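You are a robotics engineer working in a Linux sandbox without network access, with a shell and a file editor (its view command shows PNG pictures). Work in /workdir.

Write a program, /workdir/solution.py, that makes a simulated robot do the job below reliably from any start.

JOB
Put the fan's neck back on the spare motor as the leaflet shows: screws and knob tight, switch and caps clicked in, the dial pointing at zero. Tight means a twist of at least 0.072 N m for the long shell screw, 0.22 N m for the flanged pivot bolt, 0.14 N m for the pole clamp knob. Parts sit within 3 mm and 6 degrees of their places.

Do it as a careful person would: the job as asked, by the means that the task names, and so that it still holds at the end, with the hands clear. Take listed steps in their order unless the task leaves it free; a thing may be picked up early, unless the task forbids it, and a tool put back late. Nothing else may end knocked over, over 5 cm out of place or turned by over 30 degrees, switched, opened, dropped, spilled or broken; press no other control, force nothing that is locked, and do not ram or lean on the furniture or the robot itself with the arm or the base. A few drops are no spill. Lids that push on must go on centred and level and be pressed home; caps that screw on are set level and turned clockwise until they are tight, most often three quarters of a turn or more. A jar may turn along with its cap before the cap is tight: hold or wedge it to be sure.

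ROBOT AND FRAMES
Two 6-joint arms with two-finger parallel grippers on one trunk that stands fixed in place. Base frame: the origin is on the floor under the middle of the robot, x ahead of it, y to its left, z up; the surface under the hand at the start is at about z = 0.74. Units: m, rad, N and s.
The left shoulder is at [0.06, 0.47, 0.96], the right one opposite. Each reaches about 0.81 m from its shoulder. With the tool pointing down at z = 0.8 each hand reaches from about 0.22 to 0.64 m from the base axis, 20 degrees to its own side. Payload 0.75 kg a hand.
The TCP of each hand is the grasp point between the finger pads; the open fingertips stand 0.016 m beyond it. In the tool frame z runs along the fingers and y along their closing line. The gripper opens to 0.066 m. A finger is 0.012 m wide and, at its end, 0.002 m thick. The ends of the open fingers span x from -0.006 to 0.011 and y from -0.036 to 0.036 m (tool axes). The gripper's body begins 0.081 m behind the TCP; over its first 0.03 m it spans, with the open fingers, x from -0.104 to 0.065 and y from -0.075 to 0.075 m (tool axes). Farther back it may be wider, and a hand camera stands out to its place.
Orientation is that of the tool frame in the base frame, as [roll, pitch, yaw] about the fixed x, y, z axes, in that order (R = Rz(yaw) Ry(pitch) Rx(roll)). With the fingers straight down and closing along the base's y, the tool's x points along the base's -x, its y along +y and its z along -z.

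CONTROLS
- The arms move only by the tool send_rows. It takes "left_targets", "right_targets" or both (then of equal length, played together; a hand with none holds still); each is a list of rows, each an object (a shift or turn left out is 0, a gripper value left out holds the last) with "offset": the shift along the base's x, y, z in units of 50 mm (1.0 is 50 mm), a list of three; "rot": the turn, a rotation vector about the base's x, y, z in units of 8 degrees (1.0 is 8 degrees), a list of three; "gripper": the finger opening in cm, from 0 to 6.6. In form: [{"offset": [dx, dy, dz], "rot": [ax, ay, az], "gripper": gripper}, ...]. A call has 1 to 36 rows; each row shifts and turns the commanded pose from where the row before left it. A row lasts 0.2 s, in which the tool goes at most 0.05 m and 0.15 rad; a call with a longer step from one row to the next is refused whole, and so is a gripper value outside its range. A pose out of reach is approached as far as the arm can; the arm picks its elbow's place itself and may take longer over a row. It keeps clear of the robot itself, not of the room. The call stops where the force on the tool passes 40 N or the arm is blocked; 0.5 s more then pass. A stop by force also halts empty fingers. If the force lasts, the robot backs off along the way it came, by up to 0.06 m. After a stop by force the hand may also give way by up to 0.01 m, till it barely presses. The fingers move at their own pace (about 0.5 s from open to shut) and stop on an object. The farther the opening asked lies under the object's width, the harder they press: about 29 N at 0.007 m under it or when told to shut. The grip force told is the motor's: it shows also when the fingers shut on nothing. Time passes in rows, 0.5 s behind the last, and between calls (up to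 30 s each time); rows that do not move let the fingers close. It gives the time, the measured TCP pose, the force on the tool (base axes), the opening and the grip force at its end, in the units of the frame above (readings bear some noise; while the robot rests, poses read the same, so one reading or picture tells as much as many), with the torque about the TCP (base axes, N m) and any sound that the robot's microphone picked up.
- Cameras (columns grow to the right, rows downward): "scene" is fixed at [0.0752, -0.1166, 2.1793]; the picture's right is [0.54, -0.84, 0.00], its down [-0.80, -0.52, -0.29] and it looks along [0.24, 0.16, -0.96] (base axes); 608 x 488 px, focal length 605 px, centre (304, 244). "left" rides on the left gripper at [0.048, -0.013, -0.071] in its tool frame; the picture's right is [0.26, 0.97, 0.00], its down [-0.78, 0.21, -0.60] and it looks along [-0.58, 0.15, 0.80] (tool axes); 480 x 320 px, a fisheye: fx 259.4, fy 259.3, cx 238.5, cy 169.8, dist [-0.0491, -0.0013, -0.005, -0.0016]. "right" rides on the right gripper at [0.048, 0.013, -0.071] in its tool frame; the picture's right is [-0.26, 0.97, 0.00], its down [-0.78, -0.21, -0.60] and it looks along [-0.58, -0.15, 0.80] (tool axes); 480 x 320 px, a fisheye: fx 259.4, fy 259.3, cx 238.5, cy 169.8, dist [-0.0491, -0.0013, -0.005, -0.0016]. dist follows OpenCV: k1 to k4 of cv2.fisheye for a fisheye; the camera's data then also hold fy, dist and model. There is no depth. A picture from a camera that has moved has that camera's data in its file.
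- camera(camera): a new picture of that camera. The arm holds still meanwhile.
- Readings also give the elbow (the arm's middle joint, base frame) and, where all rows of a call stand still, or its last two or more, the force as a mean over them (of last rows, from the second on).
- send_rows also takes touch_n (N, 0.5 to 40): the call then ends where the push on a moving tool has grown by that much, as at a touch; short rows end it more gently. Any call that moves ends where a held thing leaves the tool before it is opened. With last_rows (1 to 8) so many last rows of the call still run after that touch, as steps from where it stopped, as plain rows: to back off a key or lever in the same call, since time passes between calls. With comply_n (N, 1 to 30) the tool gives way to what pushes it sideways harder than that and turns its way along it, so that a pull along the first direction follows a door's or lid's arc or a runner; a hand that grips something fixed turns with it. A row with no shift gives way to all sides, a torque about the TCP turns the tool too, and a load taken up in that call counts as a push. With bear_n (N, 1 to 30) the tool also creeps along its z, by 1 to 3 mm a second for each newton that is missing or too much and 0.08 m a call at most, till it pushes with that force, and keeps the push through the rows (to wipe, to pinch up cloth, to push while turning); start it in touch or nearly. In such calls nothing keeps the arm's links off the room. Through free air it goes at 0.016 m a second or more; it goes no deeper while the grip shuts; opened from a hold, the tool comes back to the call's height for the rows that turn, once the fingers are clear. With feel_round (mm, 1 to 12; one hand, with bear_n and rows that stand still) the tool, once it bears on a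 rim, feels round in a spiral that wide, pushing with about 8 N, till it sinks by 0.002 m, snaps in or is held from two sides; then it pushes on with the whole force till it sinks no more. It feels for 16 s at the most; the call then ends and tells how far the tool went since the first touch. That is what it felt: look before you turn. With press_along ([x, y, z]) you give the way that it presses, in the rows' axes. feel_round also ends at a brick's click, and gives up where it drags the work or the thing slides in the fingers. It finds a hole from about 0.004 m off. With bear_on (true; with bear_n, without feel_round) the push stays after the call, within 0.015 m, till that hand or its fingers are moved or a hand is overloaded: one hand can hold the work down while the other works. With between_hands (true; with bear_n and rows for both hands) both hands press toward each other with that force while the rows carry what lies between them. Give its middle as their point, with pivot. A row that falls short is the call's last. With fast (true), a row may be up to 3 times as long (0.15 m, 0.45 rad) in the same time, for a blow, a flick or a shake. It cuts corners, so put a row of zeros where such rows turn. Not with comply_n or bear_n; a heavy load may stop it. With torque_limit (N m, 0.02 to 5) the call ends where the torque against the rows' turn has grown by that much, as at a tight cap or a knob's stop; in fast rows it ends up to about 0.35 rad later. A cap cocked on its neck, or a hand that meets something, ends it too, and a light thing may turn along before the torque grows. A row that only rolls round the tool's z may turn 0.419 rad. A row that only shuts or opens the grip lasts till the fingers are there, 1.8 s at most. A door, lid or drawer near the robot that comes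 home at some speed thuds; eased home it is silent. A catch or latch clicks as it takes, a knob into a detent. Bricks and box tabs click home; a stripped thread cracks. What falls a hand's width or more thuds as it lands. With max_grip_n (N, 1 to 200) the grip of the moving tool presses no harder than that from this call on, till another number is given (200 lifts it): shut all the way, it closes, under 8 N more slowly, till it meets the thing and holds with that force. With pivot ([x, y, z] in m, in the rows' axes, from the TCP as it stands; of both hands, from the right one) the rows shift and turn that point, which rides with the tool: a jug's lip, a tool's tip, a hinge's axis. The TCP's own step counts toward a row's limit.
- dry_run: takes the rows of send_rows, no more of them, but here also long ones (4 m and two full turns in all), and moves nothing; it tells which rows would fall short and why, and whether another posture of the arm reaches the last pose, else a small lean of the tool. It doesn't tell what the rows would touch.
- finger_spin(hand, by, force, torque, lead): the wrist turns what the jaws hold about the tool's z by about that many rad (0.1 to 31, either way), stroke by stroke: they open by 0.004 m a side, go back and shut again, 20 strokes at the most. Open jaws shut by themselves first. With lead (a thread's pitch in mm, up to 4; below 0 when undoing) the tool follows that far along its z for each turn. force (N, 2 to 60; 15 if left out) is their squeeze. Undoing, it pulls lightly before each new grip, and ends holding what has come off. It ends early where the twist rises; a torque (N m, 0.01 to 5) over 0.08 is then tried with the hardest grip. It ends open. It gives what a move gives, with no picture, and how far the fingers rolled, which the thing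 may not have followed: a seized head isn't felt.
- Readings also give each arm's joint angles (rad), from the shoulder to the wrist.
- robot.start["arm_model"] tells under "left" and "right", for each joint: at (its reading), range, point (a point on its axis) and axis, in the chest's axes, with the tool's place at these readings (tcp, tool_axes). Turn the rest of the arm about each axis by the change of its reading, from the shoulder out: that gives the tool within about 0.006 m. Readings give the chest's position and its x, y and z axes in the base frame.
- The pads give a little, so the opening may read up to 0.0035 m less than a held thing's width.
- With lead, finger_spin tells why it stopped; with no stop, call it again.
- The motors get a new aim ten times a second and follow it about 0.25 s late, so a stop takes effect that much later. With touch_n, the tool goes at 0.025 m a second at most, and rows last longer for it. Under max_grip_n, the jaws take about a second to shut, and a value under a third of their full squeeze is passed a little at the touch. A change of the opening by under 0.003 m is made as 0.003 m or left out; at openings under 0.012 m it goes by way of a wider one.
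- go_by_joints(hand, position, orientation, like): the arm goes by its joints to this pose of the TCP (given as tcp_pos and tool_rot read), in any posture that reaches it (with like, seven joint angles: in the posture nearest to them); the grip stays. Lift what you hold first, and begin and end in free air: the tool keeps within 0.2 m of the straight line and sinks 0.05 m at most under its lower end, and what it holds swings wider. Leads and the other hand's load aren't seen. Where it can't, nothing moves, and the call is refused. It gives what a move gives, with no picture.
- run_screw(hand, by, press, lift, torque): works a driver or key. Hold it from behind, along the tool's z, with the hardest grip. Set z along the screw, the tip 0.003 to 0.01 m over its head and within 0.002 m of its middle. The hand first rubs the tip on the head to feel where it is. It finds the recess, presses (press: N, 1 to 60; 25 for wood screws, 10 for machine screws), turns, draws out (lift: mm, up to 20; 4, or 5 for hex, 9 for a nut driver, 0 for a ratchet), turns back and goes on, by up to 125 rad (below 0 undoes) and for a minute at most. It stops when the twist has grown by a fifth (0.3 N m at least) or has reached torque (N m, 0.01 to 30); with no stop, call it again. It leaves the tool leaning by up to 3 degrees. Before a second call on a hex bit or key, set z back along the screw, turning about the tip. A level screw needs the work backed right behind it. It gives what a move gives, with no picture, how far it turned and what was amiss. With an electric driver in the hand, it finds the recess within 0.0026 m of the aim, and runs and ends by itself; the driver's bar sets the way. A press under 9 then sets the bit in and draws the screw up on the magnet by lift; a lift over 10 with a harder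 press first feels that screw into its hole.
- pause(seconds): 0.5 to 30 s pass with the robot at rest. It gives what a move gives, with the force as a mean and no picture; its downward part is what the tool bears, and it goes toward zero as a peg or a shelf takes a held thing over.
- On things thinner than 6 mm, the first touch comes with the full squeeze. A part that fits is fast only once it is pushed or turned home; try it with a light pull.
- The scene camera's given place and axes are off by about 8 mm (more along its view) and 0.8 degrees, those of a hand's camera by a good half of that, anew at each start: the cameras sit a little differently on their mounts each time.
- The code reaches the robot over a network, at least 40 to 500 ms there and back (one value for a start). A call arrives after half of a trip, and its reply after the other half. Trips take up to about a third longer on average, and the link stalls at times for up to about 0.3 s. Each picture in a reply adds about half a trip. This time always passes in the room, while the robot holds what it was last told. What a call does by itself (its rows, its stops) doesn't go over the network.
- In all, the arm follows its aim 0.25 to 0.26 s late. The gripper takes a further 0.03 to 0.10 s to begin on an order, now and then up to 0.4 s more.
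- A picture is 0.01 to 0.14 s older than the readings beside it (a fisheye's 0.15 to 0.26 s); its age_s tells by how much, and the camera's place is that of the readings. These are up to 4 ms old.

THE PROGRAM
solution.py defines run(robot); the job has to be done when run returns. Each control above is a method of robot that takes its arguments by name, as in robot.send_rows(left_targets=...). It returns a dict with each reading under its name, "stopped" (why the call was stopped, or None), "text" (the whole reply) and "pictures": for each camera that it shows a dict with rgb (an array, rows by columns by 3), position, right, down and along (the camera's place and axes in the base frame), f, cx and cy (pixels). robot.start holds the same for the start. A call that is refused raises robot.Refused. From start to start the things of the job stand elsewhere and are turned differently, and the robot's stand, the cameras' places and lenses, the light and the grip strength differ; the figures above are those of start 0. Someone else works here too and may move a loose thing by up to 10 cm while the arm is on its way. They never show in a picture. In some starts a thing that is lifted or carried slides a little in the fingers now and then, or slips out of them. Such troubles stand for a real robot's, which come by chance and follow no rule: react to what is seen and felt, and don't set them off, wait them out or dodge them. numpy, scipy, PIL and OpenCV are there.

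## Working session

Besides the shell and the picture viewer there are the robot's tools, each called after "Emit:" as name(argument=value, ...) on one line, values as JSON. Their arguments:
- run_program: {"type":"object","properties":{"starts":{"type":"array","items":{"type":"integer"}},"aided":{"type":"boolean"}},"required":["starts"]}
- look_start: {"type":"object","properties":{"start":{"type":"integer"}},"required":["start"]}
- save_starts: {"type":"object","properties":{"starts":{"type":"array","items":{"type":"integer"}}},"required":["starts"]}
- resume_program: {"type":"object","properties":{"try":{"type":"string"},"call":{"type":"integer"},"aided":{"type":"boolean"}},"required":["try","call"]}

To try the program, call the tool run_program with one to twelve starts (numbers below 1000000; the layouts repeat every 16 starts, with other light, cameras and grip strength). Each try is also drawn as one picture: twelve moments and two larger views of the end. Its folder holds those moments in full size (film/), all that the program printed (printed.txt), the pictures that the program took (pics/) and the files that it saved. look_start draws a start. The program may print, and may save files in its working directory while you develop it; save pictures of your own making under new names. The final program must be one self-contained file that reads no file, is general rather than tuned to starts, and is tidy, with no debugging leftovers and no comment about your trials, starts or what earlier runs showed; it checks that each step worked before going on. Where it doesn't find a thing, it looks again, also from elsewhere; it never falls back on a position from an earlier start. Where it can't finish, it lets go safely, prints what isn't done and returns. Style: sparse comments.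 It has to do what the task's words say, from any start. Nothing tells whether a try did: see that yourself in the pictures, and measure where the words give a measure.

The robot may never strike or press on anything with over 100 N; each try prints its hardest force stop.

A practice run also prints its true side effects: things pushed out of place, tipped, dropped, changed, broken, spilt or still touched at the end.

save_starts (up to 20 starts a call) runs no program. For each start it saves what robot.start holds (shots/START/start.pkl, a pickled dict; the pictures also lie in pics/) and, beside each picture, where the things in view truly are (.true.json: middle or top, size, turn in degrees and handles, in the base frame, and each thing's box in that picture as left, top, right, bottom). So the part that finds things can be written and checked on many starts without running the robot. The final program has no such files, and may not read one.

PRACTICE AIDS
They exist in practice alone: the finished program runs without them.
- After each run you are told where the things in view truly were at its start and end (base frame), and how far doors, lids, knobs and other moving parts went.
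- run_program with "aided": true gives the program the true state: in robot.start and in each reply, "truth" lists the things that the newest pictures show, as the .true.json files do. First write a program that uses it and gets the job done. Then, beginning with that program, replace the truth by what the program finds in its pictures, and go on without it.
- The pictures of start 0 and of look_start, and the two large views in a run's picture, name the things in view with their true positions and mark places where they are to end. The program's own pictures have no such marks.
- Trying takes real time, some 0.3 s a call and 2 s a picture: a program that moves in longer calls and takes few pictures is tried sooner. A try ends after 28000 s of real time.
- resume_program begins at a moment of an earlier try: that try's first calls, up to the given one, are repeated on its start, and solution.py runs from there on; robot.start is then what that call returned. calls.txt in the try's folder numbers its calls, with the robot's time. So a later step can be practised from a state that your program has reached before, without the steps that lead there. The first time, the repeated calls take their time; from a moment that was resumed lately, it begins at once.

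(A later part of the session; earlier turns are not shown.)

```bash
cd /workdir; ls; diff -r src src_054 | head -150; cat src/g_hands.py
```

```text
cases
dev
pics
runs
shots
solution.py
src
src_031
src_033
src_034
src_035
src_037
src_038
src_040
src_040b
src_041
src_042
src_043
src_044
src_045
src_051
src_052
src_054
start0
v
diff -r src/b_shapes.py src_054/b_shapes.py
41,42c41,42
<         Hull([(115 + r * x, y, 75.5 + r * z) for x, z in section for y, r in ((-57, 66), (58, 60), (82, 44))], False),
<         tube(20, 55, 82, place=axis, drawn=False),
---
>         Hull([(115 + r * x, y, 75.5 + r * z) for x, z in section for y, r in ((-63, 66), (58, 60), (82, 44))], False),
>         tube(20, 60, 82, place=axis, drawn=False),
diff -r src/e_parts.py src_054/e_parts.py
89c89
<         depths, shares = np.arange(1, 26, 1.5) * MM, np.array([[0.47, 0.4], [-0.47, -0.4]])
---
>         depths, shares = np.arange(1, 17, 1.5) * MM, np.array([[0.47, 0.4], [-0.47, -0.4]])
diff -r src/f_room.py src_054/f_room.py
113c113
<         cost[ok] += (np.maximum(widths[ok] - 40 * MM, 5 * MM) / part.bite(tools[ok], widths[ok])) ** 2
---
>         cost[ok] += (5 * MM / part.bite(tools[ok], widths[ok])) ** 2
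diff -r src/g_hands.py src_054/g_hands.py
197,199c197,199
<     def approach(self, part, take):
<         """Measures a loose part from close by; gives the planned tool pose for where it is found."""
<         arm, before = take.arm, part.T
---
>     def take(self, part, take):
>         """Measures a loose part from close by and picks it up."""
>         arm, before, width = take.arm, part.T, part.widths[take.grip]
206,243c206
<             return pose(apply(T, PAD) - apply(take.tool, PAD)) @ take.tool
<         return T
< 
<     def leave(self, arm, part, mm):
<         """Takes the hand off a loose part, and makes sure of how that lies."""
<         self.withdraw(arm)
<         part.T = part.settled(part.T, TABLE)
<         if self.refine(part, [self.look(arm)], (mm, mm, 0.1), (0.1, 0.1, 5)).score < 0.25:
<             self.regain(part)
< 
<     def roll_nearer(self, part, cost):
<         """Rolls a lying tube toward the robot under the shut fingertips, if it is much easier to take there; tells whether it did."""
<         if part is not self.parts["sleeve"] or abs(part.T[2, 2]) > 0.1 or cost < 7:
<             return False
<         axis, things, rolled = part.T[:3, 2], self.things(part), copy.copy(part)
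<         way = unit(np.cross(axis, EZ)) * -np.sign(axis[1]) * 12 * MM
<         rolled.T = pose(way) @ part.T
<         starts = np.array([pose(part.over(part.T, 0) - way / 2 + axis * aside * MM) @ turn(EZ, yaw) @ turn(EY, -tilt) @ DOWN @ fingertip
<                            for aside, yaw, tilt in itertools.product((-12, -6, 0, 6, 12), range(-60, 61, 4), range(20, 57, 3))
<                            for fingertip in (shift(-8.6, 0, -15.4), turn(EZ, 180) @ shift(3.4, 0, -15.4))])
<         costs = [sum(self.effort(arm, pose(share * way - 3 * MM * EZ) @ starts, 0, things, 5, 2 * MM) for share in (0, 2)) for arm in self.arms]
<         side, start = np.unravel_index(np.argmin(costs), np.shape(costs))
<         arm = self.arms[side]
<         if np.isinf(costs[side][start]) or arm.held is not None or self.snatch(rolled, things).cost >= cost - 2:
<             return False
<         T = self.approach(part, Take(cost, arm, None, starts[start], 0))
<         self.come_down(arm, T, 5 * MM, opening=0, within=1 * MM)
<         arm.dip(lifted(T, -2 * MM))
<         note("gripped", arm, T, PAD)
<         part.T = pose(way) @ part.T
<         arm.glide(pose(2 * way - 3 * MM * EZ) @ T, 3 * MM, free=False)
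<         note("gripped", arm, T, PAD)
<         self.leave(arm, part, 4)
<         return True
< 
<     def take(self, part, take):
<         """Picks up a loose part."""
<         arm, width, T = take.arm, part.widths[take.grip], self.approach(part, take)
---
>             T = pose(apply(T, PAD) - apply(take.tool, PAD)) @ take.tool
325c288,291
<         self.leave(arm, part, 2)
---
>         self.withdraw(arm)
>         part.T = part.settled(part.T, TABLE)
>         if self.refine(part, [self.look(arm)], (2, 2, 0.1), (0.1, 0.1, 5)).score < 0.25:
>             self.regain(part)
diff -r src/j_job.py src_054/j_job.py
129,130d128
<         if self.roll_nearer(part, take.cost):
<             return False
147,148d144
<         if self.roll_nearer(part, take.cost):
<             return False


# ---------------------------------------------------------------- taking and setting down

EMPTY = 0.2 * MM


def peck(misses):
    """How far aside to aim after so many misses."""
    return turn(EZ, 137.5 * misses)[:3, 0] * 0.6 * MM * max(misses % 16 - 2, 0) ** 0.5


def shank_merits(picture, poses):
    """How well a screw's shank lies on edges and ends where they end, for a stack of its poses in the camera's frame."""
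    tip, axis = poses[:, None, :3, 3], poses[:, None, :3, 2]
    across, arc = unit(np.cross(tip, axis)) * 2.4 * MM, np.linspace(0, np.pi, 12)[:, None]
    shank, strengths, lengths = tip + axis * np.linspace(0, 34, 40)[:, None] * MM, [], []
    for points in (shank + across, shank - across, tip + across * np.cos(arc) + np.cross(across, axis) * np.sin(arc)):
        uv = picture.project(points)
        steps = np.diff(uv, axis=1)
        strengths.append(sum(picture.support(uv[:, 1:] - steps / 2, steps[..., ::-1] * [1, -1], blur) / 255 for blur in (0, 1)))
        lengths.append(np.linalg.norm(steps, axis=-1))
    usual = (strengths[0] + strengths[1])[:, 15:].mean(1).max() / 2 + 1e-3
    return sum(weight * ((strength / usual - 0.45) * length).sum(1) for strength, length, weight in zip(strengths, lengths, (1, 1, 2)))


class Hands(Room):
    """Looks, takes parts and sets them down."""

    def parked(self, arm):
        return arm.nominal_joints(pose([0.3, arm.shoulder[1], TABLE + 0.27]) @ DOWN)

    def go(self, arm, T, opening=None):
        for other in self.arms:
            if other is not arm and other.held is None:
                self.park(other)
        q = arm.joints(T)
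        if not arm.allows(q):
            raise Trouble("that lies out of reach")
        self.travel(arm, q, opening)

    def is_parked(self, arm):
        return np.abs(arm.q - self.parked(arm))[:3].max() < 0.1

    def park(self, arm):
        if not self.is_parked(arm):
            self.travel(arm, np.r_[self.parked(arm)[:5], np.clip(arm.q[5], -0.5, 0.5)])

    def sight_bench(self, picture):
        arm = picture.arm
        arm.place(picture)
        search = WIDE_SEARCH if len(arm.sightings) < 10 else {}
        return arm.learn(picture, self.bench.T, arm.compare(picture, self.bench.shape, self.bench.T, self.things(self.bench), **search))

    def look(self, arm):
        picture = arm.picture()
        if arm.held is not None:
            picture.blockers.append((arm.held.shape, inv(arm.eye(None)) @ arm.grasp))
        self.sight_bench(picture)
        return picture

    def refine(self, part, pictures, mm, degrees, blurs=(2, 1)):
        fit = Fit(part.shape, part.T, part.doubt(part.T, mm, degrees, rolled=10), pictures, self.things(part), blurs)
        fit.score /= part.clarity
        note("refine", part, pictures, fit)
        if fit.count > 20 and fit.score > 0.25:
            part.T = fit.T
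        return fit

    def check_grasp(self, arm, picture, *guesses):
        """Measures how the held part sits in the fingers. It may have slid there, a big part farther than a small one."""
        def fitted(grasp, blurs, mm, degrees):
            return Fit(part.shape, tool @ grasp, part.doubt(grasp, mm, degrees, PAD), [picture], self.things(), blurs)

        def merit(fit):
            between_pads = part.shape.distance(apply(inv(fit.T) @ tool, pads)).min(1).max() < 1.5 * MM
            return (fit.score - 0.1) * min(fit.count, 1.2 * usual) ** 0.5 * between_pads

        part, tool, slide = arm.held, arm.true(picture.q), min(arm.width / (10 * MM), 2.5)
        pads = np.array([HAND[:18:2, :3] + EY * side * arm.width / 2 for side in (1, -1)])
        picture.blockers.pop()
        fit = fitted(arm.grasp, (2, 1), (0.3 * slide + 0.1, 0.25, 0.3 * slide + 0.1), (1.2, 2.5, 1.5))
        usual = max(fit.count, 40)
        far = [shift(z=z * slide) @ about(PAD, EY * a * DEG) @ arm.grasp for z, a in ((-2.4, 0), (2.4, 0), (4.8, 0), (0, -18), (0, 18))]
        for grasps, odds in () if part.slender else (((arm.grasp, *guesses), 1.2), (far, 1.4)):
            slid = max((fitted(grasp, (3, 2, 1), (slide - 0.3, 0.3, slide - 0.3), (1.7 * slide, 10, 2.5)) for grasp in grasps), key=merit)
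            if merit(slid) > odds * merit(fit) + 0.5:
                fit = slid
        note("grasp", part, [picture], fit, tool @ arm.grasp)
        if fit.count > 15 and fit.score > 0.2:
            arm.grasp = inv(tool) @ fit.T
        elif arm.width < EMPTY:
            raise Trouble(f"the {part.name} isn't in the fingers")
        picture.blockers.append((part.shape, inv(arm.eye(None)) @ arm.grasp))

    def check_screw(self, arm):
        """Measures how a held screw hangs, from either side of where the hand is, since the hole below would pass for its tip."""
        part, here, pictures = arm.held, arm.tool, []
        for side in (1, -1):
            arm.glide(here @ shift(y=13 * side), rest=1)
            pictures.append(self.look(arm))
        pitches, yaws = (a.ravel() * DEG for a in np.meshgrid(np.arange(-40, 40.1, 0.5), np.arange(-4, 4.1, 0.4)))
        grasps = pose(PAD) @ spun(0, yaws) @ spun(1, pitches) @ pose(-PAD) @ arm.grasp
        merits = sum(shank_merits(picture, inv(arm.eye(None)) @ grasps) for picture in pictures)
        grasp = grasps[(merits - 2 * np.log1p((pitches / (5 * DEG)) ** 2)).argmax()]
        riding = [copy.copy(picture) for picture in pictures]
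        for picture in riding:
            picture.T, picture.blockers = arm.eye(arm.q), picture.blockers[:2]
        fit = Fit(part.shape, arm.tool @ grasp, part.doubt(grasp, 0.3, (0.5, 0.7, 1.5), PAD), riding, [], (), (2, 1.5))
        note("grasp", part, riding, fit, arm.tool @ arm.grasp, "merit %.0f" % merits.max())
        arm.grasp = inv(arm.tool) @ fit.T
        return pictures

    def seat_of(self, key):
        seat = SEATS[key]
        return self.parts.get(seat.base, self.bench).T @ seat.T

    def check_seat(self, arm, key):
        """Measures afresh what the hand holds and the shell that bears a part's seat."""
        if arm.held is not None and arm.held.slender:
            pictures = self.check_screw(arm)
        else:
            pictures = [self.look(arm)]
            if arm.held is not None:
                self.check_grasp(arm, *pictures)
        if SEATS[key].base:
            shell, level = self.parts[SEATS[key].base], self.seat_of(SEATS[key].base)
            shell.T = level @ exp(log(inv(level) @ shell.T) * [1, 1, 0.5, 0.5, 0.5, 1])
            self.refine(shell, pictures, (0.4, 0.7, 0.2), 0.3)
        return pictures

    def hover(self, arm, T, opening, least=25 * MM):
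        """The lowest pose over T from which the hand can travel; where straight up lies out of reach, the shoulder alone lifts it."""
        heights = least + np.arange(0, 60, 5) * MM
        q = arm.joints(np.array([lifted(T, height) for height in heights]))
        q = np.where(arm.allows(q)[:, None], q, arm.joints(T) - np.outer(heights / REACH, np.eye(6)[1]))
        above = arm.true(q[self.clearance(arm, q, opening, self.things(), arm.load, 18 * MM).argmax()])
        return above if apply(T, PAD)[2] > TABLE + 62 * MM or self.in_hole(arm, T) else self.aslant(arm, T, opening, above)

    def in_hole(self, arm, T, depth=3 * MM):
        return arm.held is not None and self.distance(apply(T, arm.load), [(self.bench.shape, self.bench.T)]).min() < -depth

    def aslant(self, arm, T, opening, above):
        """Where something overhangs the way from T to a pose above and on upward, the end of a better way."""
        def spare(end):
            q = arm.joints(np.array([between(T, end, share) for share in np.linspace(0, 1, 21)]))
            reached, q = arm.allows(q[-1]), np.vstack([q, q[-1] + np.linspace(0.02, 0.12, 6)[:, None] * RISE])
            return self.clearance(arm, q, opening, self.things(), arm.load, 18 * MM) - (arm.stretch(q) > REACH) - ~reached

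        def worth(end):
            room = spare(end)
            return np.minimum(room - 5 * MM, 0).sum() + room[20:].min() / 2 - norm((end - T)[:3, 3]) / 30

        room = spare(above)
        if (room > np.minimum(np.maximum.accumulate(room), np.repeat([4, 10], [21, 6]) * MM) - 1 * MM).all():
            return above
        ways = itertools.product((30, 45, 65), (25, 45, 70), range(0, 360, 30))
        return max([above, *(pose(turn(EZ, yaw)[:3, :3] @ [aside, 0, up] * MM) @ T for up, aside, yaw in ways)], key=worth)

    def stance(self, point, tip=TIP, hover=30 * MM, arms=None, roll=0.0):
        """The arm and the pose with which a tip of the tool reaches a point most upright."""
        aslant = pose(R=rot(np.cross(unit(tip + EZ * self.busy.links[2]), EZ))) @ pose(-tip)
        for lean in np.arange(0, 30, 0.5):
            for arm in sorted(arms or self.arms, key=lambda arm: norm(point - arm.shoulder)):
                T = pose(point) @ turn(EZ, heading(point - arm.shoulder)) @ turn(EY, -lean) @ DOWN @ spun(2, roll) @ aslant
                if arm.stretch(arm.joints(lifted(T, hover))) < REACH - 3 * MM:
                    return arm, T
        raise Trouble("that lies out of reach")

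    def roomiest(self, arm, T, least, most, things, enough=2 * MM):
        """The widest opening for which the fingers have room."""
        openings = np.minimum(np.linspace(most, least, 7), WIDEST)
        return openings[self.clearance(arm, np.tile(arm.joints(T), (7, 1)), openings, things, enough=enough).round(4).argmax()]

    def come_down(self, arm, T, above, point=PAD, opening=None, within=0.45 * MM):
        """Stops a height over T, from where a dip takes a point of the tool to its place."""
        q = arm.joints(T)
        before = arm.true(q + np.eye(6)[1] * above / arm.jacobian(q, point)[2, 1])
        if arm.height(before) > 12 * MM:
            arm.glide(lifted(before, 8 * MM), 12 * MM, opening=opening)
        if opening is not None or norm(apply(before - arm.tool, point)) > 2.5 * MM:
            arm.glide(before, 3 * MM, opening=opening)
        arm.settle(T, point, within)
        note("settled", arm, T, point)

    def edge_in(self, arm, T, opening, things):
        """Where the way down to T is narrow, goes most of it in small, exact steps."""
        way = np.array([between(arm.tool, T, share) for share in np.linspace(0, 1, 4 + int(arm.height(T) / (6 * MM)))])[1:-2]
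        narrow = self.clearance(arm, arm.joints(way), opening, things) < 2 * MM
        for step in way[max(narrow.argmax() - 1, 0):] if narrow.any() else ():
            arm.glide(step, 12 * MM, opening=opening)
            arm.trim(step)
            note("gripped", arm, step, PAD)
            if arm.height(step) > 4 * MM:
                raise Trouble("something is in the hand's way")

    def approach(self, part, take):
        """Measures a loose part from close by; gives the planned tool pose for where it is found."""
        arm, before = take.arm, part.T
        above = self.hover(arm, lifted(take.tool, 10 * MM), min(take.opening + 4 * MM, WIDEST), 20 * MM)
        self.go(arm, above, self.roomiest(arm, above, take.opening, WIDEST, self.things(), 15 * MM))
        if self.refine(part, [self.look(arm)], (1.5, 1.5, 0.5), (0.7, 0.7, 3)).score < 0.19:
            raise Trouble(f"the {part.name} isn't where it was")
        T = part.T @ inv(before) @ take.tool
        if 4 < part.fold < ROUND or not arm.allows(arm.joints(T)):
            return pose(apply(T, PAD) - apply(take.tool, PAD)) @ take.tool
        return T

    def leave(self, arm, part, mm):
        """Takes the hand off a loose part, and makes sure of how that lies."""
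        self.withdraw(arm)
        part.T = part.settled(part.T, TABLE)
        if self.refine(part, [self.look(arm)], (mm, mm, 0.1), (0.1, 0.1, 5)).score < 0.25:
            self.regain(part)

    def roll_nearer(self, part, cost):
        """Rolls a lying tube toward the robot under the shut fingertips, if it is much easier to take there; tells whether it did."""
        if part is not self.parts["sleeve"] or abs(part.T[2, 2]) > 0.1 or cost < 7:
            return False
        axis, things, rolled = part.T[:3, 2], self.things(part), copy.copy(part)
        way = unit(np.cross(axis, EZ)) * -np.sign(axis[1]) * 12 * MM
        rolled.T = pose(way) @ part.T
        starts = np.array([pose(part.over(part.T, 0) - way / 2 + axis * aside * MM) @ turn(EZ, yaw) @ turn(EY, -tilt) @ DOWN @ fingertip
                           for aside, yaw, tilt in itertools.product((-12, -6, 0, 6, 12), range(-60, 61, 4), range(20, 57, 3))
                           for fingertip in (shift(-8.6, 0, -15.4), turn(EZ, 180) @ shift(3.4, 0, -15.4))])
        costs = [sum(self.effort(arm, pose(share * way - 3 * MM * EZ) @ starts, 0, things, 5, 2 * MM) for share in (0, 2)) for arm in self.arms]
        side, start = np.unravel_index(np.argmin(costs), np.shape(costs))
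        arm = self.arms[side]
        if np.isinf(costs[side][start]) or arm.held is not None or self.snatch(rolled, things).cost >= cost - 2:
            return False
        T = self.approach(part, Take(cost, arm, None, starts[start], 0))
        self.come_down(arm, T, 5 * MM, opening=0, within=1 * MM)
        arm.dip(lifted(T, -2 * MM))
        note("gripped", arm, T, PAD)
        part.T = pose(way) @ part.T
        arm.glide(pose(2 * way - 3 * MM * EZ) @ T, 3 * MM, free=False)
        note("gripped", arm, T, PAD)
        self.leave(arm, part, 4)
        return True

    def take(self, part, take):
        """Picks up a loose part."""
        arm, width, T = take.arm, part.widths[take.grip], self.approach(part, take)
        opening = self.roomiest(arm, T, take.opening - 2 * MM, take.opening + 9 * MM, self.things(part))
        part.fumbles.append(T)
        self.edge_in(arm, T, opening, self.things(part))
        self.come_down(arm, T, 5 * MM, opening=opening, within=0.7 * MM)
        arm.dip(T)
        arm.grip(0)
        note("gripped", arm, T, PAD)
        if arm.width < 0.5 * width - 4 * MM or arm.width > take.opening:
            raise Trouble(f"the {part.name} isn't in the fingers")
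        lying = inv(arm.tool) @ part.T
        grip = max(part.turns @ part.grips[take.grip], key=lambda grip: np.trace(lying @ grip))
        arm.held, arm.grasp, arm.span = part, pose((apply(lying @ grip, PAD) - PAD) * [1, 0, 1]) @ inv(grip), arm.width
        if self.in_hole(arm, arm.tool):
            arm.draw_out(18 * MM, 3 * MM)
        arm.glide(self.hover(arm, lifted(T, arm.height(T)), width, 30 * MM - arm.height(T)), 10 * MM, rest=1)
        self.check_grasp(arm, self.look(arm), lying)
        part.fumbles.clear()

    def placing(self, arm, poses, lead, costs=0, leans=(2, 4, 6)):
        """The handiest of some poses for the held part, or None. At need it leans about its point `lead`, as if turned in the fingers."""
        for lean, rise in ((0, 1), (0, 4), *((lean, 4) for lean in leans)):
            tools = np.concatenate([poses @ inv(arm.grasp) @ about(apply(arm.grasp, lead), EY * way * lean * DEG) for way in (1, -1)])
            cost = self.effort(arm, lifted(tools, rise * MM), arm.width + 4 * MM, self.things(), 35).reshape(2, -1) + costs
            if np.isfinite(cost).any():
                return tools[(cost.ravel() + 0.05 * np.abs(arm.joints(tools)[:, 5] - arm.q[5])).argmin()] @ arm.grasp
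        return None

    def sink(self, arm, depth, point=PAD, pace=4 * MM):
        """Lowers the tool straight by a depth, or till it bears."""
        T = lifted(arm.tool, -depth)
        for _ in range(20):
            left = arm.height(T)
            if left < 4 * MM or arm.bears():
                break
            arm.glide(lifted(T, max(left - pace, 2 * MM)), 2 * MM, free=False)
            note("sink", arm, T, PAD)
        return arm.dip(T, point, 2)

    def press(self, arm, force, point):
        """Bears straight down through a point of the tool till a click or a force, then eases off."""
        aim = arm.aim
        with contextlib.suppress(Trouble):
            for _ in range(8):
                missing = force - arm.force[2]
                if missing < 1.5 or arm.clicked:
                    break
                arm.play([arm.aim - arm.jacobian(arm.q, point)[2] * min(0.8 * missing, 10) / STIFFNESS])
                note("press", arm, arm.tool, PAD)
            arm.play([aim])

    def unsnag(self, arm):
        """Moves a hand that keeps being stopped at one place a little aside, to where it has the most room."""
        if sum(norm(place - arm.tool[:3, 3]) < 15 * MM for place in arm.snags) > 1:
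            poses = np.array([shift(x, y) @ arm.tool for x, y in self.random.normal(0, 8, (16, 2))])
            q = arm.joints(poses)
            arm.glide(poses[(self.clearance(arm, q, arm.width, self.things()) - ~arm.allows(q)).argmax()], 3 * MM)

    def withdraw(self, arm):
        """Stops bearing, opens the jaws a little, lifts them clear and opens them as far as there is room."""
        if arm.bears():
            arm.nudge(np.zeros(6), relax=True)
        T, things = arm.tool, self.things()
        if arm.held is not None:
            arm.held.T, arm.held = T @ arm.grasp, None
        with contextlib.suppress(Trouble):
            arm.grip(self.roomiest(arm, T, arm.width + 6 * MM, arm.width + 14 * MM, things))
        above = self.hover(arm, T, WIDEST, 25 * MM)
        arm.glide(above, 8 * MM)
        arm.grip(self.roomiest(arm, above, arm.width, WIDEST, self.things(), 10 * MM))

    def set_down(self, arm, stops):
        """Sets the held part down at the best of the stops, and makes sure of how it lies."""
        part, (poses, _, remaining) = arm.held, stops
        costs = np.repeat(np.minimum(remaining, 30), part.fold)
        goal = self.placing(arm, np.concatenate(poses), part.shape.middle, costs, (4, 8, 15, 25, 40, 60))
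        T = self.stance(poses[0, 0, :3, 3], arms=[arm])[1] if goal is None else goal @ inv(arm.grasp)
        jaws = HAND[:, :3] + HAND[:, 3:4] * EY * arm.width
        T = lifted(T, TABLE - min(apply(T @ arm.grasp, part.points)[:, 2].min(), apply(T, jaws)[:, 2].min()))
        self.go(arm, self.hover(arm, T, arm.width))
        self.come_down(arm, T, 5 * MM, within=3 * MM)
        arm.dip(lifted(T, -1 * MM), ticks=2)
        self.leave(arm, part, 2)
```

```bash
cd /workdir; cat src/f_room.py; cat dev/q18.py; cat dev/q17.py
```

```text
# ---------------------------------------------------------------- finding a way

FAR = 40 * MM
# The joints' way straight up from a place.
RISE = np.array([0, -1, 0, 0, 1, 0])


def lattice(low, high, step):
    """Points on the table, rows along x and columns along y."""
    x, y = np.meshgrid(np.arange(low[0], high[0], step), np.arange(low[1], high[1], step), indexing="ij")
    return np.stack([x, y, np.full(x.shape, TABLE)], -1)


Take = collections.namedtuple("Take", "cost arm grip tool opening", defaults=[None] * 4)


class Room:
    """What stands where, and which moves keep clear of it."""

    def __init__(self, robot):
        self.robot = robot
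        self.arms = [Arm(robot, "left"), Arm(robot, "right")]
        fixtures = cradle_shape() + stands_shape()
        self.wood = fixtures + Shape([box(*TOP, (-20, 0))])
        self.bench = Thing(fixtures + motor_shape() + surroundings_shape())
        self.leaflet = Thing(leaflet_shape())
        self.trunk = Thing(Shape([box((-150, 182), 1260, (700, 832))]), np.eye(4))
        self.parts = make_parts()
        self.driver = Part("screwdriver", driver_shape(), 4, BLACK, pinch(109, 27), (87,))
        self.hand, self.wobble, self.busy = hand_shape(), wobble_shape(), self.arms[0]
        self.random = np.random.default_rng(0)

    def things(self, *but):
        """All that stands round the busy hand, among it the other hand if that holds something out."""
        but += (self.busy.held,)
        known = (self.bench, self.leaflet, self.trunk, self.driver, *self.parts.values())
        found = [(self.wobble if p is self.driver else p.shape, p.T) for p in known if p.T is not None and p not in but]
        return found + [(self.hand, arm.tool) for arm in self.arms if arm.held is not None and arm is not self.busy]

    def free_arms(self):
        return [arm for arm in self.arms if arm.held is None]

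    def distance(self, points, things, limit=FAR):
        """From points to the nearest of the things, up to a limit."""
        flat = points.reshape(-1, 3)
        out = np.full(len(flat), limit)
        for shape, T in things:
            ids = np.flatnonzero(((flat - apply(T, shape.middle)) ** 2).sum(1) < (shape.radius + limit) ** 2)
            local = apply(inv(T), flat[ids])
            close = (local.max(0, initial=-9) > shape.lows - limit) & (local.min(0, initial=9) < shape.highs + limit)
            for i in np.flatnonzero(close.all(1)):
                near = ((local > shape.lows[i] - limit) & (local < shape.highs[i] + limit)).all(1)
                if near.any():
                    out[ids[near]] = np.minimum(out[ids[near]], shape.solids[i].distance(local[near]))
        return out.reshape(points.shape[:-1])

    def clearance(self, arm, q, opening, things, load=None, enough=10 * MM):
        """The least room to spare around the hand, the forearm and a load, for a stack of joint values."""
        elbow, wrist, tool = (arm.base(arm.errors) @ T for T in arm.chain(q + arm.errors[6:12]))
        local = HAND[:, :3] + HAND[:, 3:4] * EY * (np.zeros(len(q)) + opening)[:, None, None]
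        local[..., 1] *= -np.sign(arm.shoulder[1])
        needs = HAND[:, 4]
        if load is not None:
            local, needs = np.concatenate([local, np.tile(load, (len(q), 1, 1))], 1), np.r_[needs, np.zeros(len(load))]
        points = local @ tool[:, :3, :3].transpose(0, 2, 1) + tool[:, None, :3, 3]
        forearm = wrist[:, None, :3, 3] + np.linspace(0, 0.7, 7)[:, None] * (elbow - wrist)[:, None, :3, 3]
        points, needs = np.concatenate([points, forearm], 1), np.r_[needs, np.linspace(41, 52, 7) * MM]
        spare = np.minimum((points[..., 2] - TABLE - needs + 4 * np.maximum(points[..., 2] - TABLE - needs, 0)).min(1), enough)
        for group in (needs < 11 * MM, needs >= 11 * MM):
            gaps = self.distance(points[:, group], things, needs[group].max() + enough) - needs[group]
            spare = np.minimum(spare, gaps.min(1))
        return spare

    def effort(self, arm, tools, openings, things, sloping=14, least=0.0):
        """A cost for each tool pose; infinite where the hand can't come down to it or its jaws slope too much."""
        cost = np.full(len(tools), np.inf)
        tilt, slope = np.arccos(np.clip(-tools[:, 2, 2], -1, 1)) / DEG, np.abs(tools[:, 2, 1]) / (sloping * DEG)
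        ids = np.flatnonzero((tilt < 63) & (slope < 1))
        q, above = arm.joints(tools[ids]), arm.joints(lifted(tools[ids], 35 * MM))
        stretch = np.maximum(arm.stretch(q), arm.stretch(above))
        cost[ids] = ((tilt[ids] / 32) ** 2 + 5 * slope[ids] ** 2 + 0.03 * q[:, 5] ** 2 + np.exp((0.2 - q[:, 4]) / 0.12)
                     + 2 * np.exp((stretch - REACH) / (8 * MM)))
        ok = arm.allows(q) & arm.allows(above) & (np.abs(q[:, 5]) < 2.9) & (stretch < REACH - 3 * MM)
        for joints, weight in ((q, 0.6), (above, 0.4)):
            if ok.any():
                spare = self.clearance(arm, joints[ok], (np.zeros(len(tools)) + openings)[ids[ok]], things, enough=5 * MM)
                cost[ids[ok]] += weight * (1 - spare / (5 * MM)) ** 2 + np.minimum(spare / MM, 0) ** 2
                ok[ok] = spare >= least
        cost[ids[~ok]] = np.inf
        return cost

    def grip_costs(self, part, poses, things, seated=False):
        """For each arm and each of a part's grips the least cost over equivalent poses, and the tool pose that has it."""
        tools, openings = np.concatenate(poses[:, None] @ part.grips), np.tile(part.widths, len(poses)) + (4 if seated else 9) * MM
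        cost = np.array([self.effort(arm, tools, openings, things) for arm in self.arms]) + part.misgivings(tools)
        if seated and part.slender:
            cost += [arm.unsteadiness(arm.joints(tools)) for arm in self.arms]
        cost = cost.reshape(2, len(poses), -1)
        return cost.min(1) + part.dislikes / 2, tools[cost.argmin(1) * len(part.grips) + range(len(part.grips))]

    def snatch_costs(self, arm, part, pads, grips, changes, things):
        """Costs, tool poses and openings for grips that are skewed, sloped, pitched and shifted by shares of what they bear."""
        skews, slopes, widths = changes[:, 0] * part.askews[grips] * DEG, changes[:, 1] * 30 * DEG, part.widths[grips]
        headings, aslant = np.arctan2(pads[:, 1, 1], pads[:, 0, 1]), np.arccos(np.cos(skews) * np.cos(slopes))
        tools = spun(2, headings + skews) @ spun(1, slopes) @ spun(2, -headings) @ pads @ spun(1, changes[:, 2] * 6 * DEG)
        tools[:, :3, 3] = pads[:, :3, 3] + (tools[:, :3, 0] * changes[:, 3:4] + tools[:, :3, 2] * changes[:, 4:]) * widths[:, None] / 4
        tools, openings = tools @ pose(-PAD), np.minimum((widths + 14 * MM * np.sin(aslant)) / np.cos(aslant) + 7 * MM, WIDEST)
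        cost = self.effort(arm, tools, openings, [*things, (part.shape, part.T)], 32, -15 * MM)
        ok = np.isfinite(cost)
        cost += part.dislikes[grips] + part.misgivings(tools) + (skews / 0.45) ** 2 + 2 * (changes[:, 3:] ** 2).sum(1)
        cost[ok] += (np.maximum(widths[ok] - 40 * MM, 5 * MM) / part.bite(tools[ok], widths[ok])) ** 2
        ok = cost < cost.min() + 5
        if ok.any():
            cost[ok] += np.minimum((self.clearance(arm, arm.joints(tools[ok]), widths[ok], things, enough=1 * MM) / MM - 1) ** 2, 5)
        return cost, tools, openings

    def snatch(self, part, things, rounds=9, arms=None):
        """The cheapest way found to take a part, be it askew or off its middle, which will do for moving it to a better place."""
        pads, best = (part.T @ part.turns)[:, None] @ part.grips @ pose(PAD), Take(25)
        upright = np.argwhere((pads[..., 2, 2] < -0.4) & (np.abs(pads[..., 2, 1]) < 0.14 + np.abs(pads[..., 2, 1]).min(0)))
        for arm in sorted(arms or self.free_arms(), key=lambda arm: norm(arm.shoulder - part.T[:3, 3])) if len(upright) else ():
            picks, changes = upright[:0], np.zeros((0, 5))
            for tries in range(rounds):
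                if best.cost < 1.5 + 0.4 * tries:
                    break
                varied = np.repeat(changes, 20, 0) + self.random.normal(0, 0.12, (20 * len(changes), 5))
                picks = np.vstack([np.repeat(picks, 20, 0), self.random.choice(upright, 1500 if len(picks) or not tries else 20000)])
                changes = np.vstack([np.clip(varied, -1, 1), self.random.uniform(-1, 1, (len(picks) - len(varied), 5)) ** (1 if tries else 3)])
                cost, tools, openings = self.snatch_costs(arm, part, pads[tuple(picks.T)], picks[:, 1], changes, things)
                if cost.min() < best.cost:
                    best = Take(cost.min(), arm, *(values[cost.argmin()] for values in (picks[:, 1], tools, openings)))
                kept = cost.argsort()[:min(np.isfinite(cost).sum(), 25)]
                picks, changes = picks[kept], changes[kept]
        return best if best.arm else Take(np.inf)

    def stops(self, part, seats, things, sides=(0, 0.07, -0.07, 0.22, -0.2)):
        """Ways to set a part down at roomy places: the equivalent poses, their grips' costs, and the cost from there to a seat."""
        front = apply(self.bench.T, EX * TOP[0][0] * MM)[0]
        points = lattice((max(front + 0.05, 0.26), -0.36), (0.48, 0.55), 0.01).reshape(-1, 3)
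        room = self.distance(points + np.array([3, 60])[:, None, None] * MM * EZ, things, part.shape.radius + 32 * MM).min(0)
        stays = [(stay, 5 * abs(stay[2, 2] - part.resting(stay)[2, 2])) for stay in part.stays]
        if not any(part.same_side_up(part.T, stay) for stay in part.stays):
            stays.append((part.resting(part.T), 2))
        stops, dislikes = [], []
        for side in sides:
            spot = points[(5 * room - np.hypot(points[:, 0] - 0.32, points[:, 1] - side)).argmax()]
            room = room - (np.linalg.norm(points - spot, axis=1) < 0.045)
            for stay, dislike in stays:
                for yaw in np.arange(0, 360 / (part.fold if abs(stay[2, 2]) > 0.99 else 1), 45):
                    T = turn(EZ, yaw) @ stay
                    stops.append(pose(spot - apply(T, part.shape.middle) * [1, 1, 0]) @ T @ part.turns)
                    dislikes.append(1 + dislike)
        there = np.array([self.grip_costs(part, poses, things)[0] for poses in stops])
        onward = self.grip_costs(part, seats, self.things(part), seated=True)[0]
        for _ in range(3):
            remaining = (there + onward).min((1, 2)) + dislikes
            onward = np.minimum(onward, (there + remaining[:, None, None]).min(0))
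        return np.array(stops), there, remaining

    def route(self, part, seats):
        """How to take a part on its cheapest way to a seat, and the stops if it has to be set down between."""
        things, stops = self.things(part), None
        first, tools = self.grip_costs(part, part.T @ part.turns, things)
        total = first + self.grip_costs(part, seats, things, seated=True)[0]
        if total.min() > 1.5:
            stops = _, there, remaining = self.stops(part, seats, things)
            via = first + (there + remaining[:, None, None]).min(0)
            moved = remaining[[part.same_side_up(part.T, T) for T in stops[0][:, 0]]].min() + 2
            if moved < min(via.min(), total.min()):
                take = self.snatch(part, things)
                if take.cost + moved < min(via.min(), total.min()):
                    return take, stops
            total, stops = (via, stops) if via.min() < total.min() else (total, None)
        side, grip = np.unravel_index(total.argmin(), total.shape)
        return Take(first[side, grip] if np.isfinite(total.min()) else np.inf, self.arms[side], grip,
                    tools[side, grip], part.widths[grip] + 7 * MM), stops

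    def way(self, arm, goal, width):
        """A path to joint values over and round whatever stands between."""
        load, things = arm.load, self.things()
        ends = self.clearance(arm, np.array([arm.q, goal]), width, things, load, 25 * MM)
        ways = []
        for swing, rise in itertools.product((0, 0.3, -0.3), (0, 0.06, 0.12, 0.2, 0.3, 0.45, 0.6)):
            stops = [arm.q, *(np.clip(q + rise * (RISE + swing * np.eye(6)[0]), *arm.limits) for q in (arm.q, goal) if rise), goal]
            path = sum((arm.paced(a, b) for a, b in zip(stops, stops[1:])), [])
            fine = np.vstack([np.linspace(a, b, 2, endpoint=False) for a, b in zip([arm.q, *path], path)])
            gone = np.r_[0, np.cumsum(np.abs(np.diff(fine, axis=0)) @ [0.5, 0.5, 0.35, 0.2, 0.2, 0.1])]
            wanted = np.minimum(np.minimum(ends[0] + gone / 5, ends[1] + (gone[-1] - gone) / 5), 25 * MM) - 3 * MM
            spare = self.clearance(arm, fine, width, things, load, 25 * MM)
            if spare.min() > min(ends.min(), 0) - 3 * MM:
                if (spare > wanted).all():
                    return path
                ways.append(((spare - wanted / 2).min() + spare.min(), path))
        if not ways:
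            raise Trouble("there is no clear way")
        return max(ways, key=lambda way: way[0])[1]

    def travel(self, arm, goal, opening=None):
        self.busy = arm
        if opening is not None and opening < arm.width - 8 * MM:
            arm.grip(opening)
        arm.follow(self.way(arm, goal, max(arm.width, opening or 0)), opening, free=False)
        arm.nudge(np.zeros(6))
from q10 import *
job=load(sys.argv[1],'take'); part=job.parts['sleeve']; arm=job.arms[0]; axis=part.T[:3,2]*np.sign(part.T[1,2]); things=job.things(part); way=unit(np.cross(axis,EZ))*-1*MM
named=[(k,p.shape,p.T) for k,p in job.parts.items() if p.T is not None and p is not part]+[('b%d'%i,Shape([s]),job.bench.T) for i,s in enumerate(job.bench.shape.solids)]
rng=np.random.default_rng(0); N=30000
for op in (0,0.03,0.066):
  for behind in (6,3):
    G=np.c_[rng.uniform(-20,20,N),rng.uniform(-50,10,N),rng.uniform(25,63,N),rng.uniform(-90,90,N)*(0.5 if op else 1)+180*rng.integers(0,2,N)]
    R=spun(2,G[:,1]*DEG)@spun(1,-G[:,2]*DEG)@DOWN@spun(2,G[:,3]*DEG)
    C=np.array([[x,s*(op/2/MM+1),15.4] for x in(-3.4,8.6) for s in (1,-1)])*MM; W=R[:,:3,:3]@C.T; low=W[np.arange(N),:,W[:,2].argmin(1)]
    S=R.copy(); S[:,:3,3]=part.over(part.T,-3*MM)-way*behind+axis*G[:,:1]*MM-low
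    q=arm.joints(S); ok=arm.allows(q)&(arm.stretch(q)<0.597)&(np.abs(q[:,5])<2.9); ids=np.flatnonzero(ok)
    r0=job.clearance(arm,q[ids],op,things); r1=job.clearance(arm,arm.joints(pose(way*22)@S[ids]),op,things); r2=job.clearance(arm,arm.joints(lifted(S[ids],0.035)),op,things)
    print('open',op,'behind',behind,ok.sum(),(np.minimum(r0,r1)>0.002).sum(),(np.minimum(np.minimum(r0,r1),r2)>0.002).sum())
    for r in (np.minimum(r0,r1),np.minimum(np.minimum(r0,r1),r2)):
        for i in np.argsort(-r)[:2]:
            P=S[ids[i]]
            print('  ',G[ids[i]].round(),(np.array([r0[i],r1[i],r2[i]])*1e3).round(1),'lim %.3f'%(arm.limits[1][1]-q[ids[i],1]),[k for k,s,A in named for X in (P,pose(way*22)@P,lifted(P,0.035)) if job.clearance(arm,arm.joints(X)[None],op,[(s,A)])[0]<min(0.002,job.clearance(arm,arm.joints(X)[None],op,[])[0])])
from q10 import *
class Done(Exception): pass
for run in sys.argv[1:]:
    job=load(run,'take'); part=job.parts['sleeve']; t=job.snatch(part,job.things(part)); print(run,tell(job,part,t)[:100])
    sn=job.snatch
    def snatch(p,th,*a):
        t=sn(p,th,*a); print('   rolled',tell(job,p,t)[:100]); return t
    def approach(part,take):
        T=take.tool; q=take.arm.joints(T); print('   rake',take.arm.side,'tilt %.0f head %.0f flip %d'%(angle(T[:3,2],-EZ),heading(T[:3,2]),T[2,0]>0),(apply(T,TIP)-apply(part.T,part.shape.middle))*1e3,'room',job.clearance(take.arm,q[None],0,job.things(part))*1e3,'lim %.3f'%(take.arm.limits[1][1]-q[1])); raise Done
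    job.snatch,job.approach=snatch,approach; t0=time.time()
    try: print(job.roll_nearer(part,t.cost))
    except Done: pass
    print('   %.1f s'%(time.time()-t0))
```

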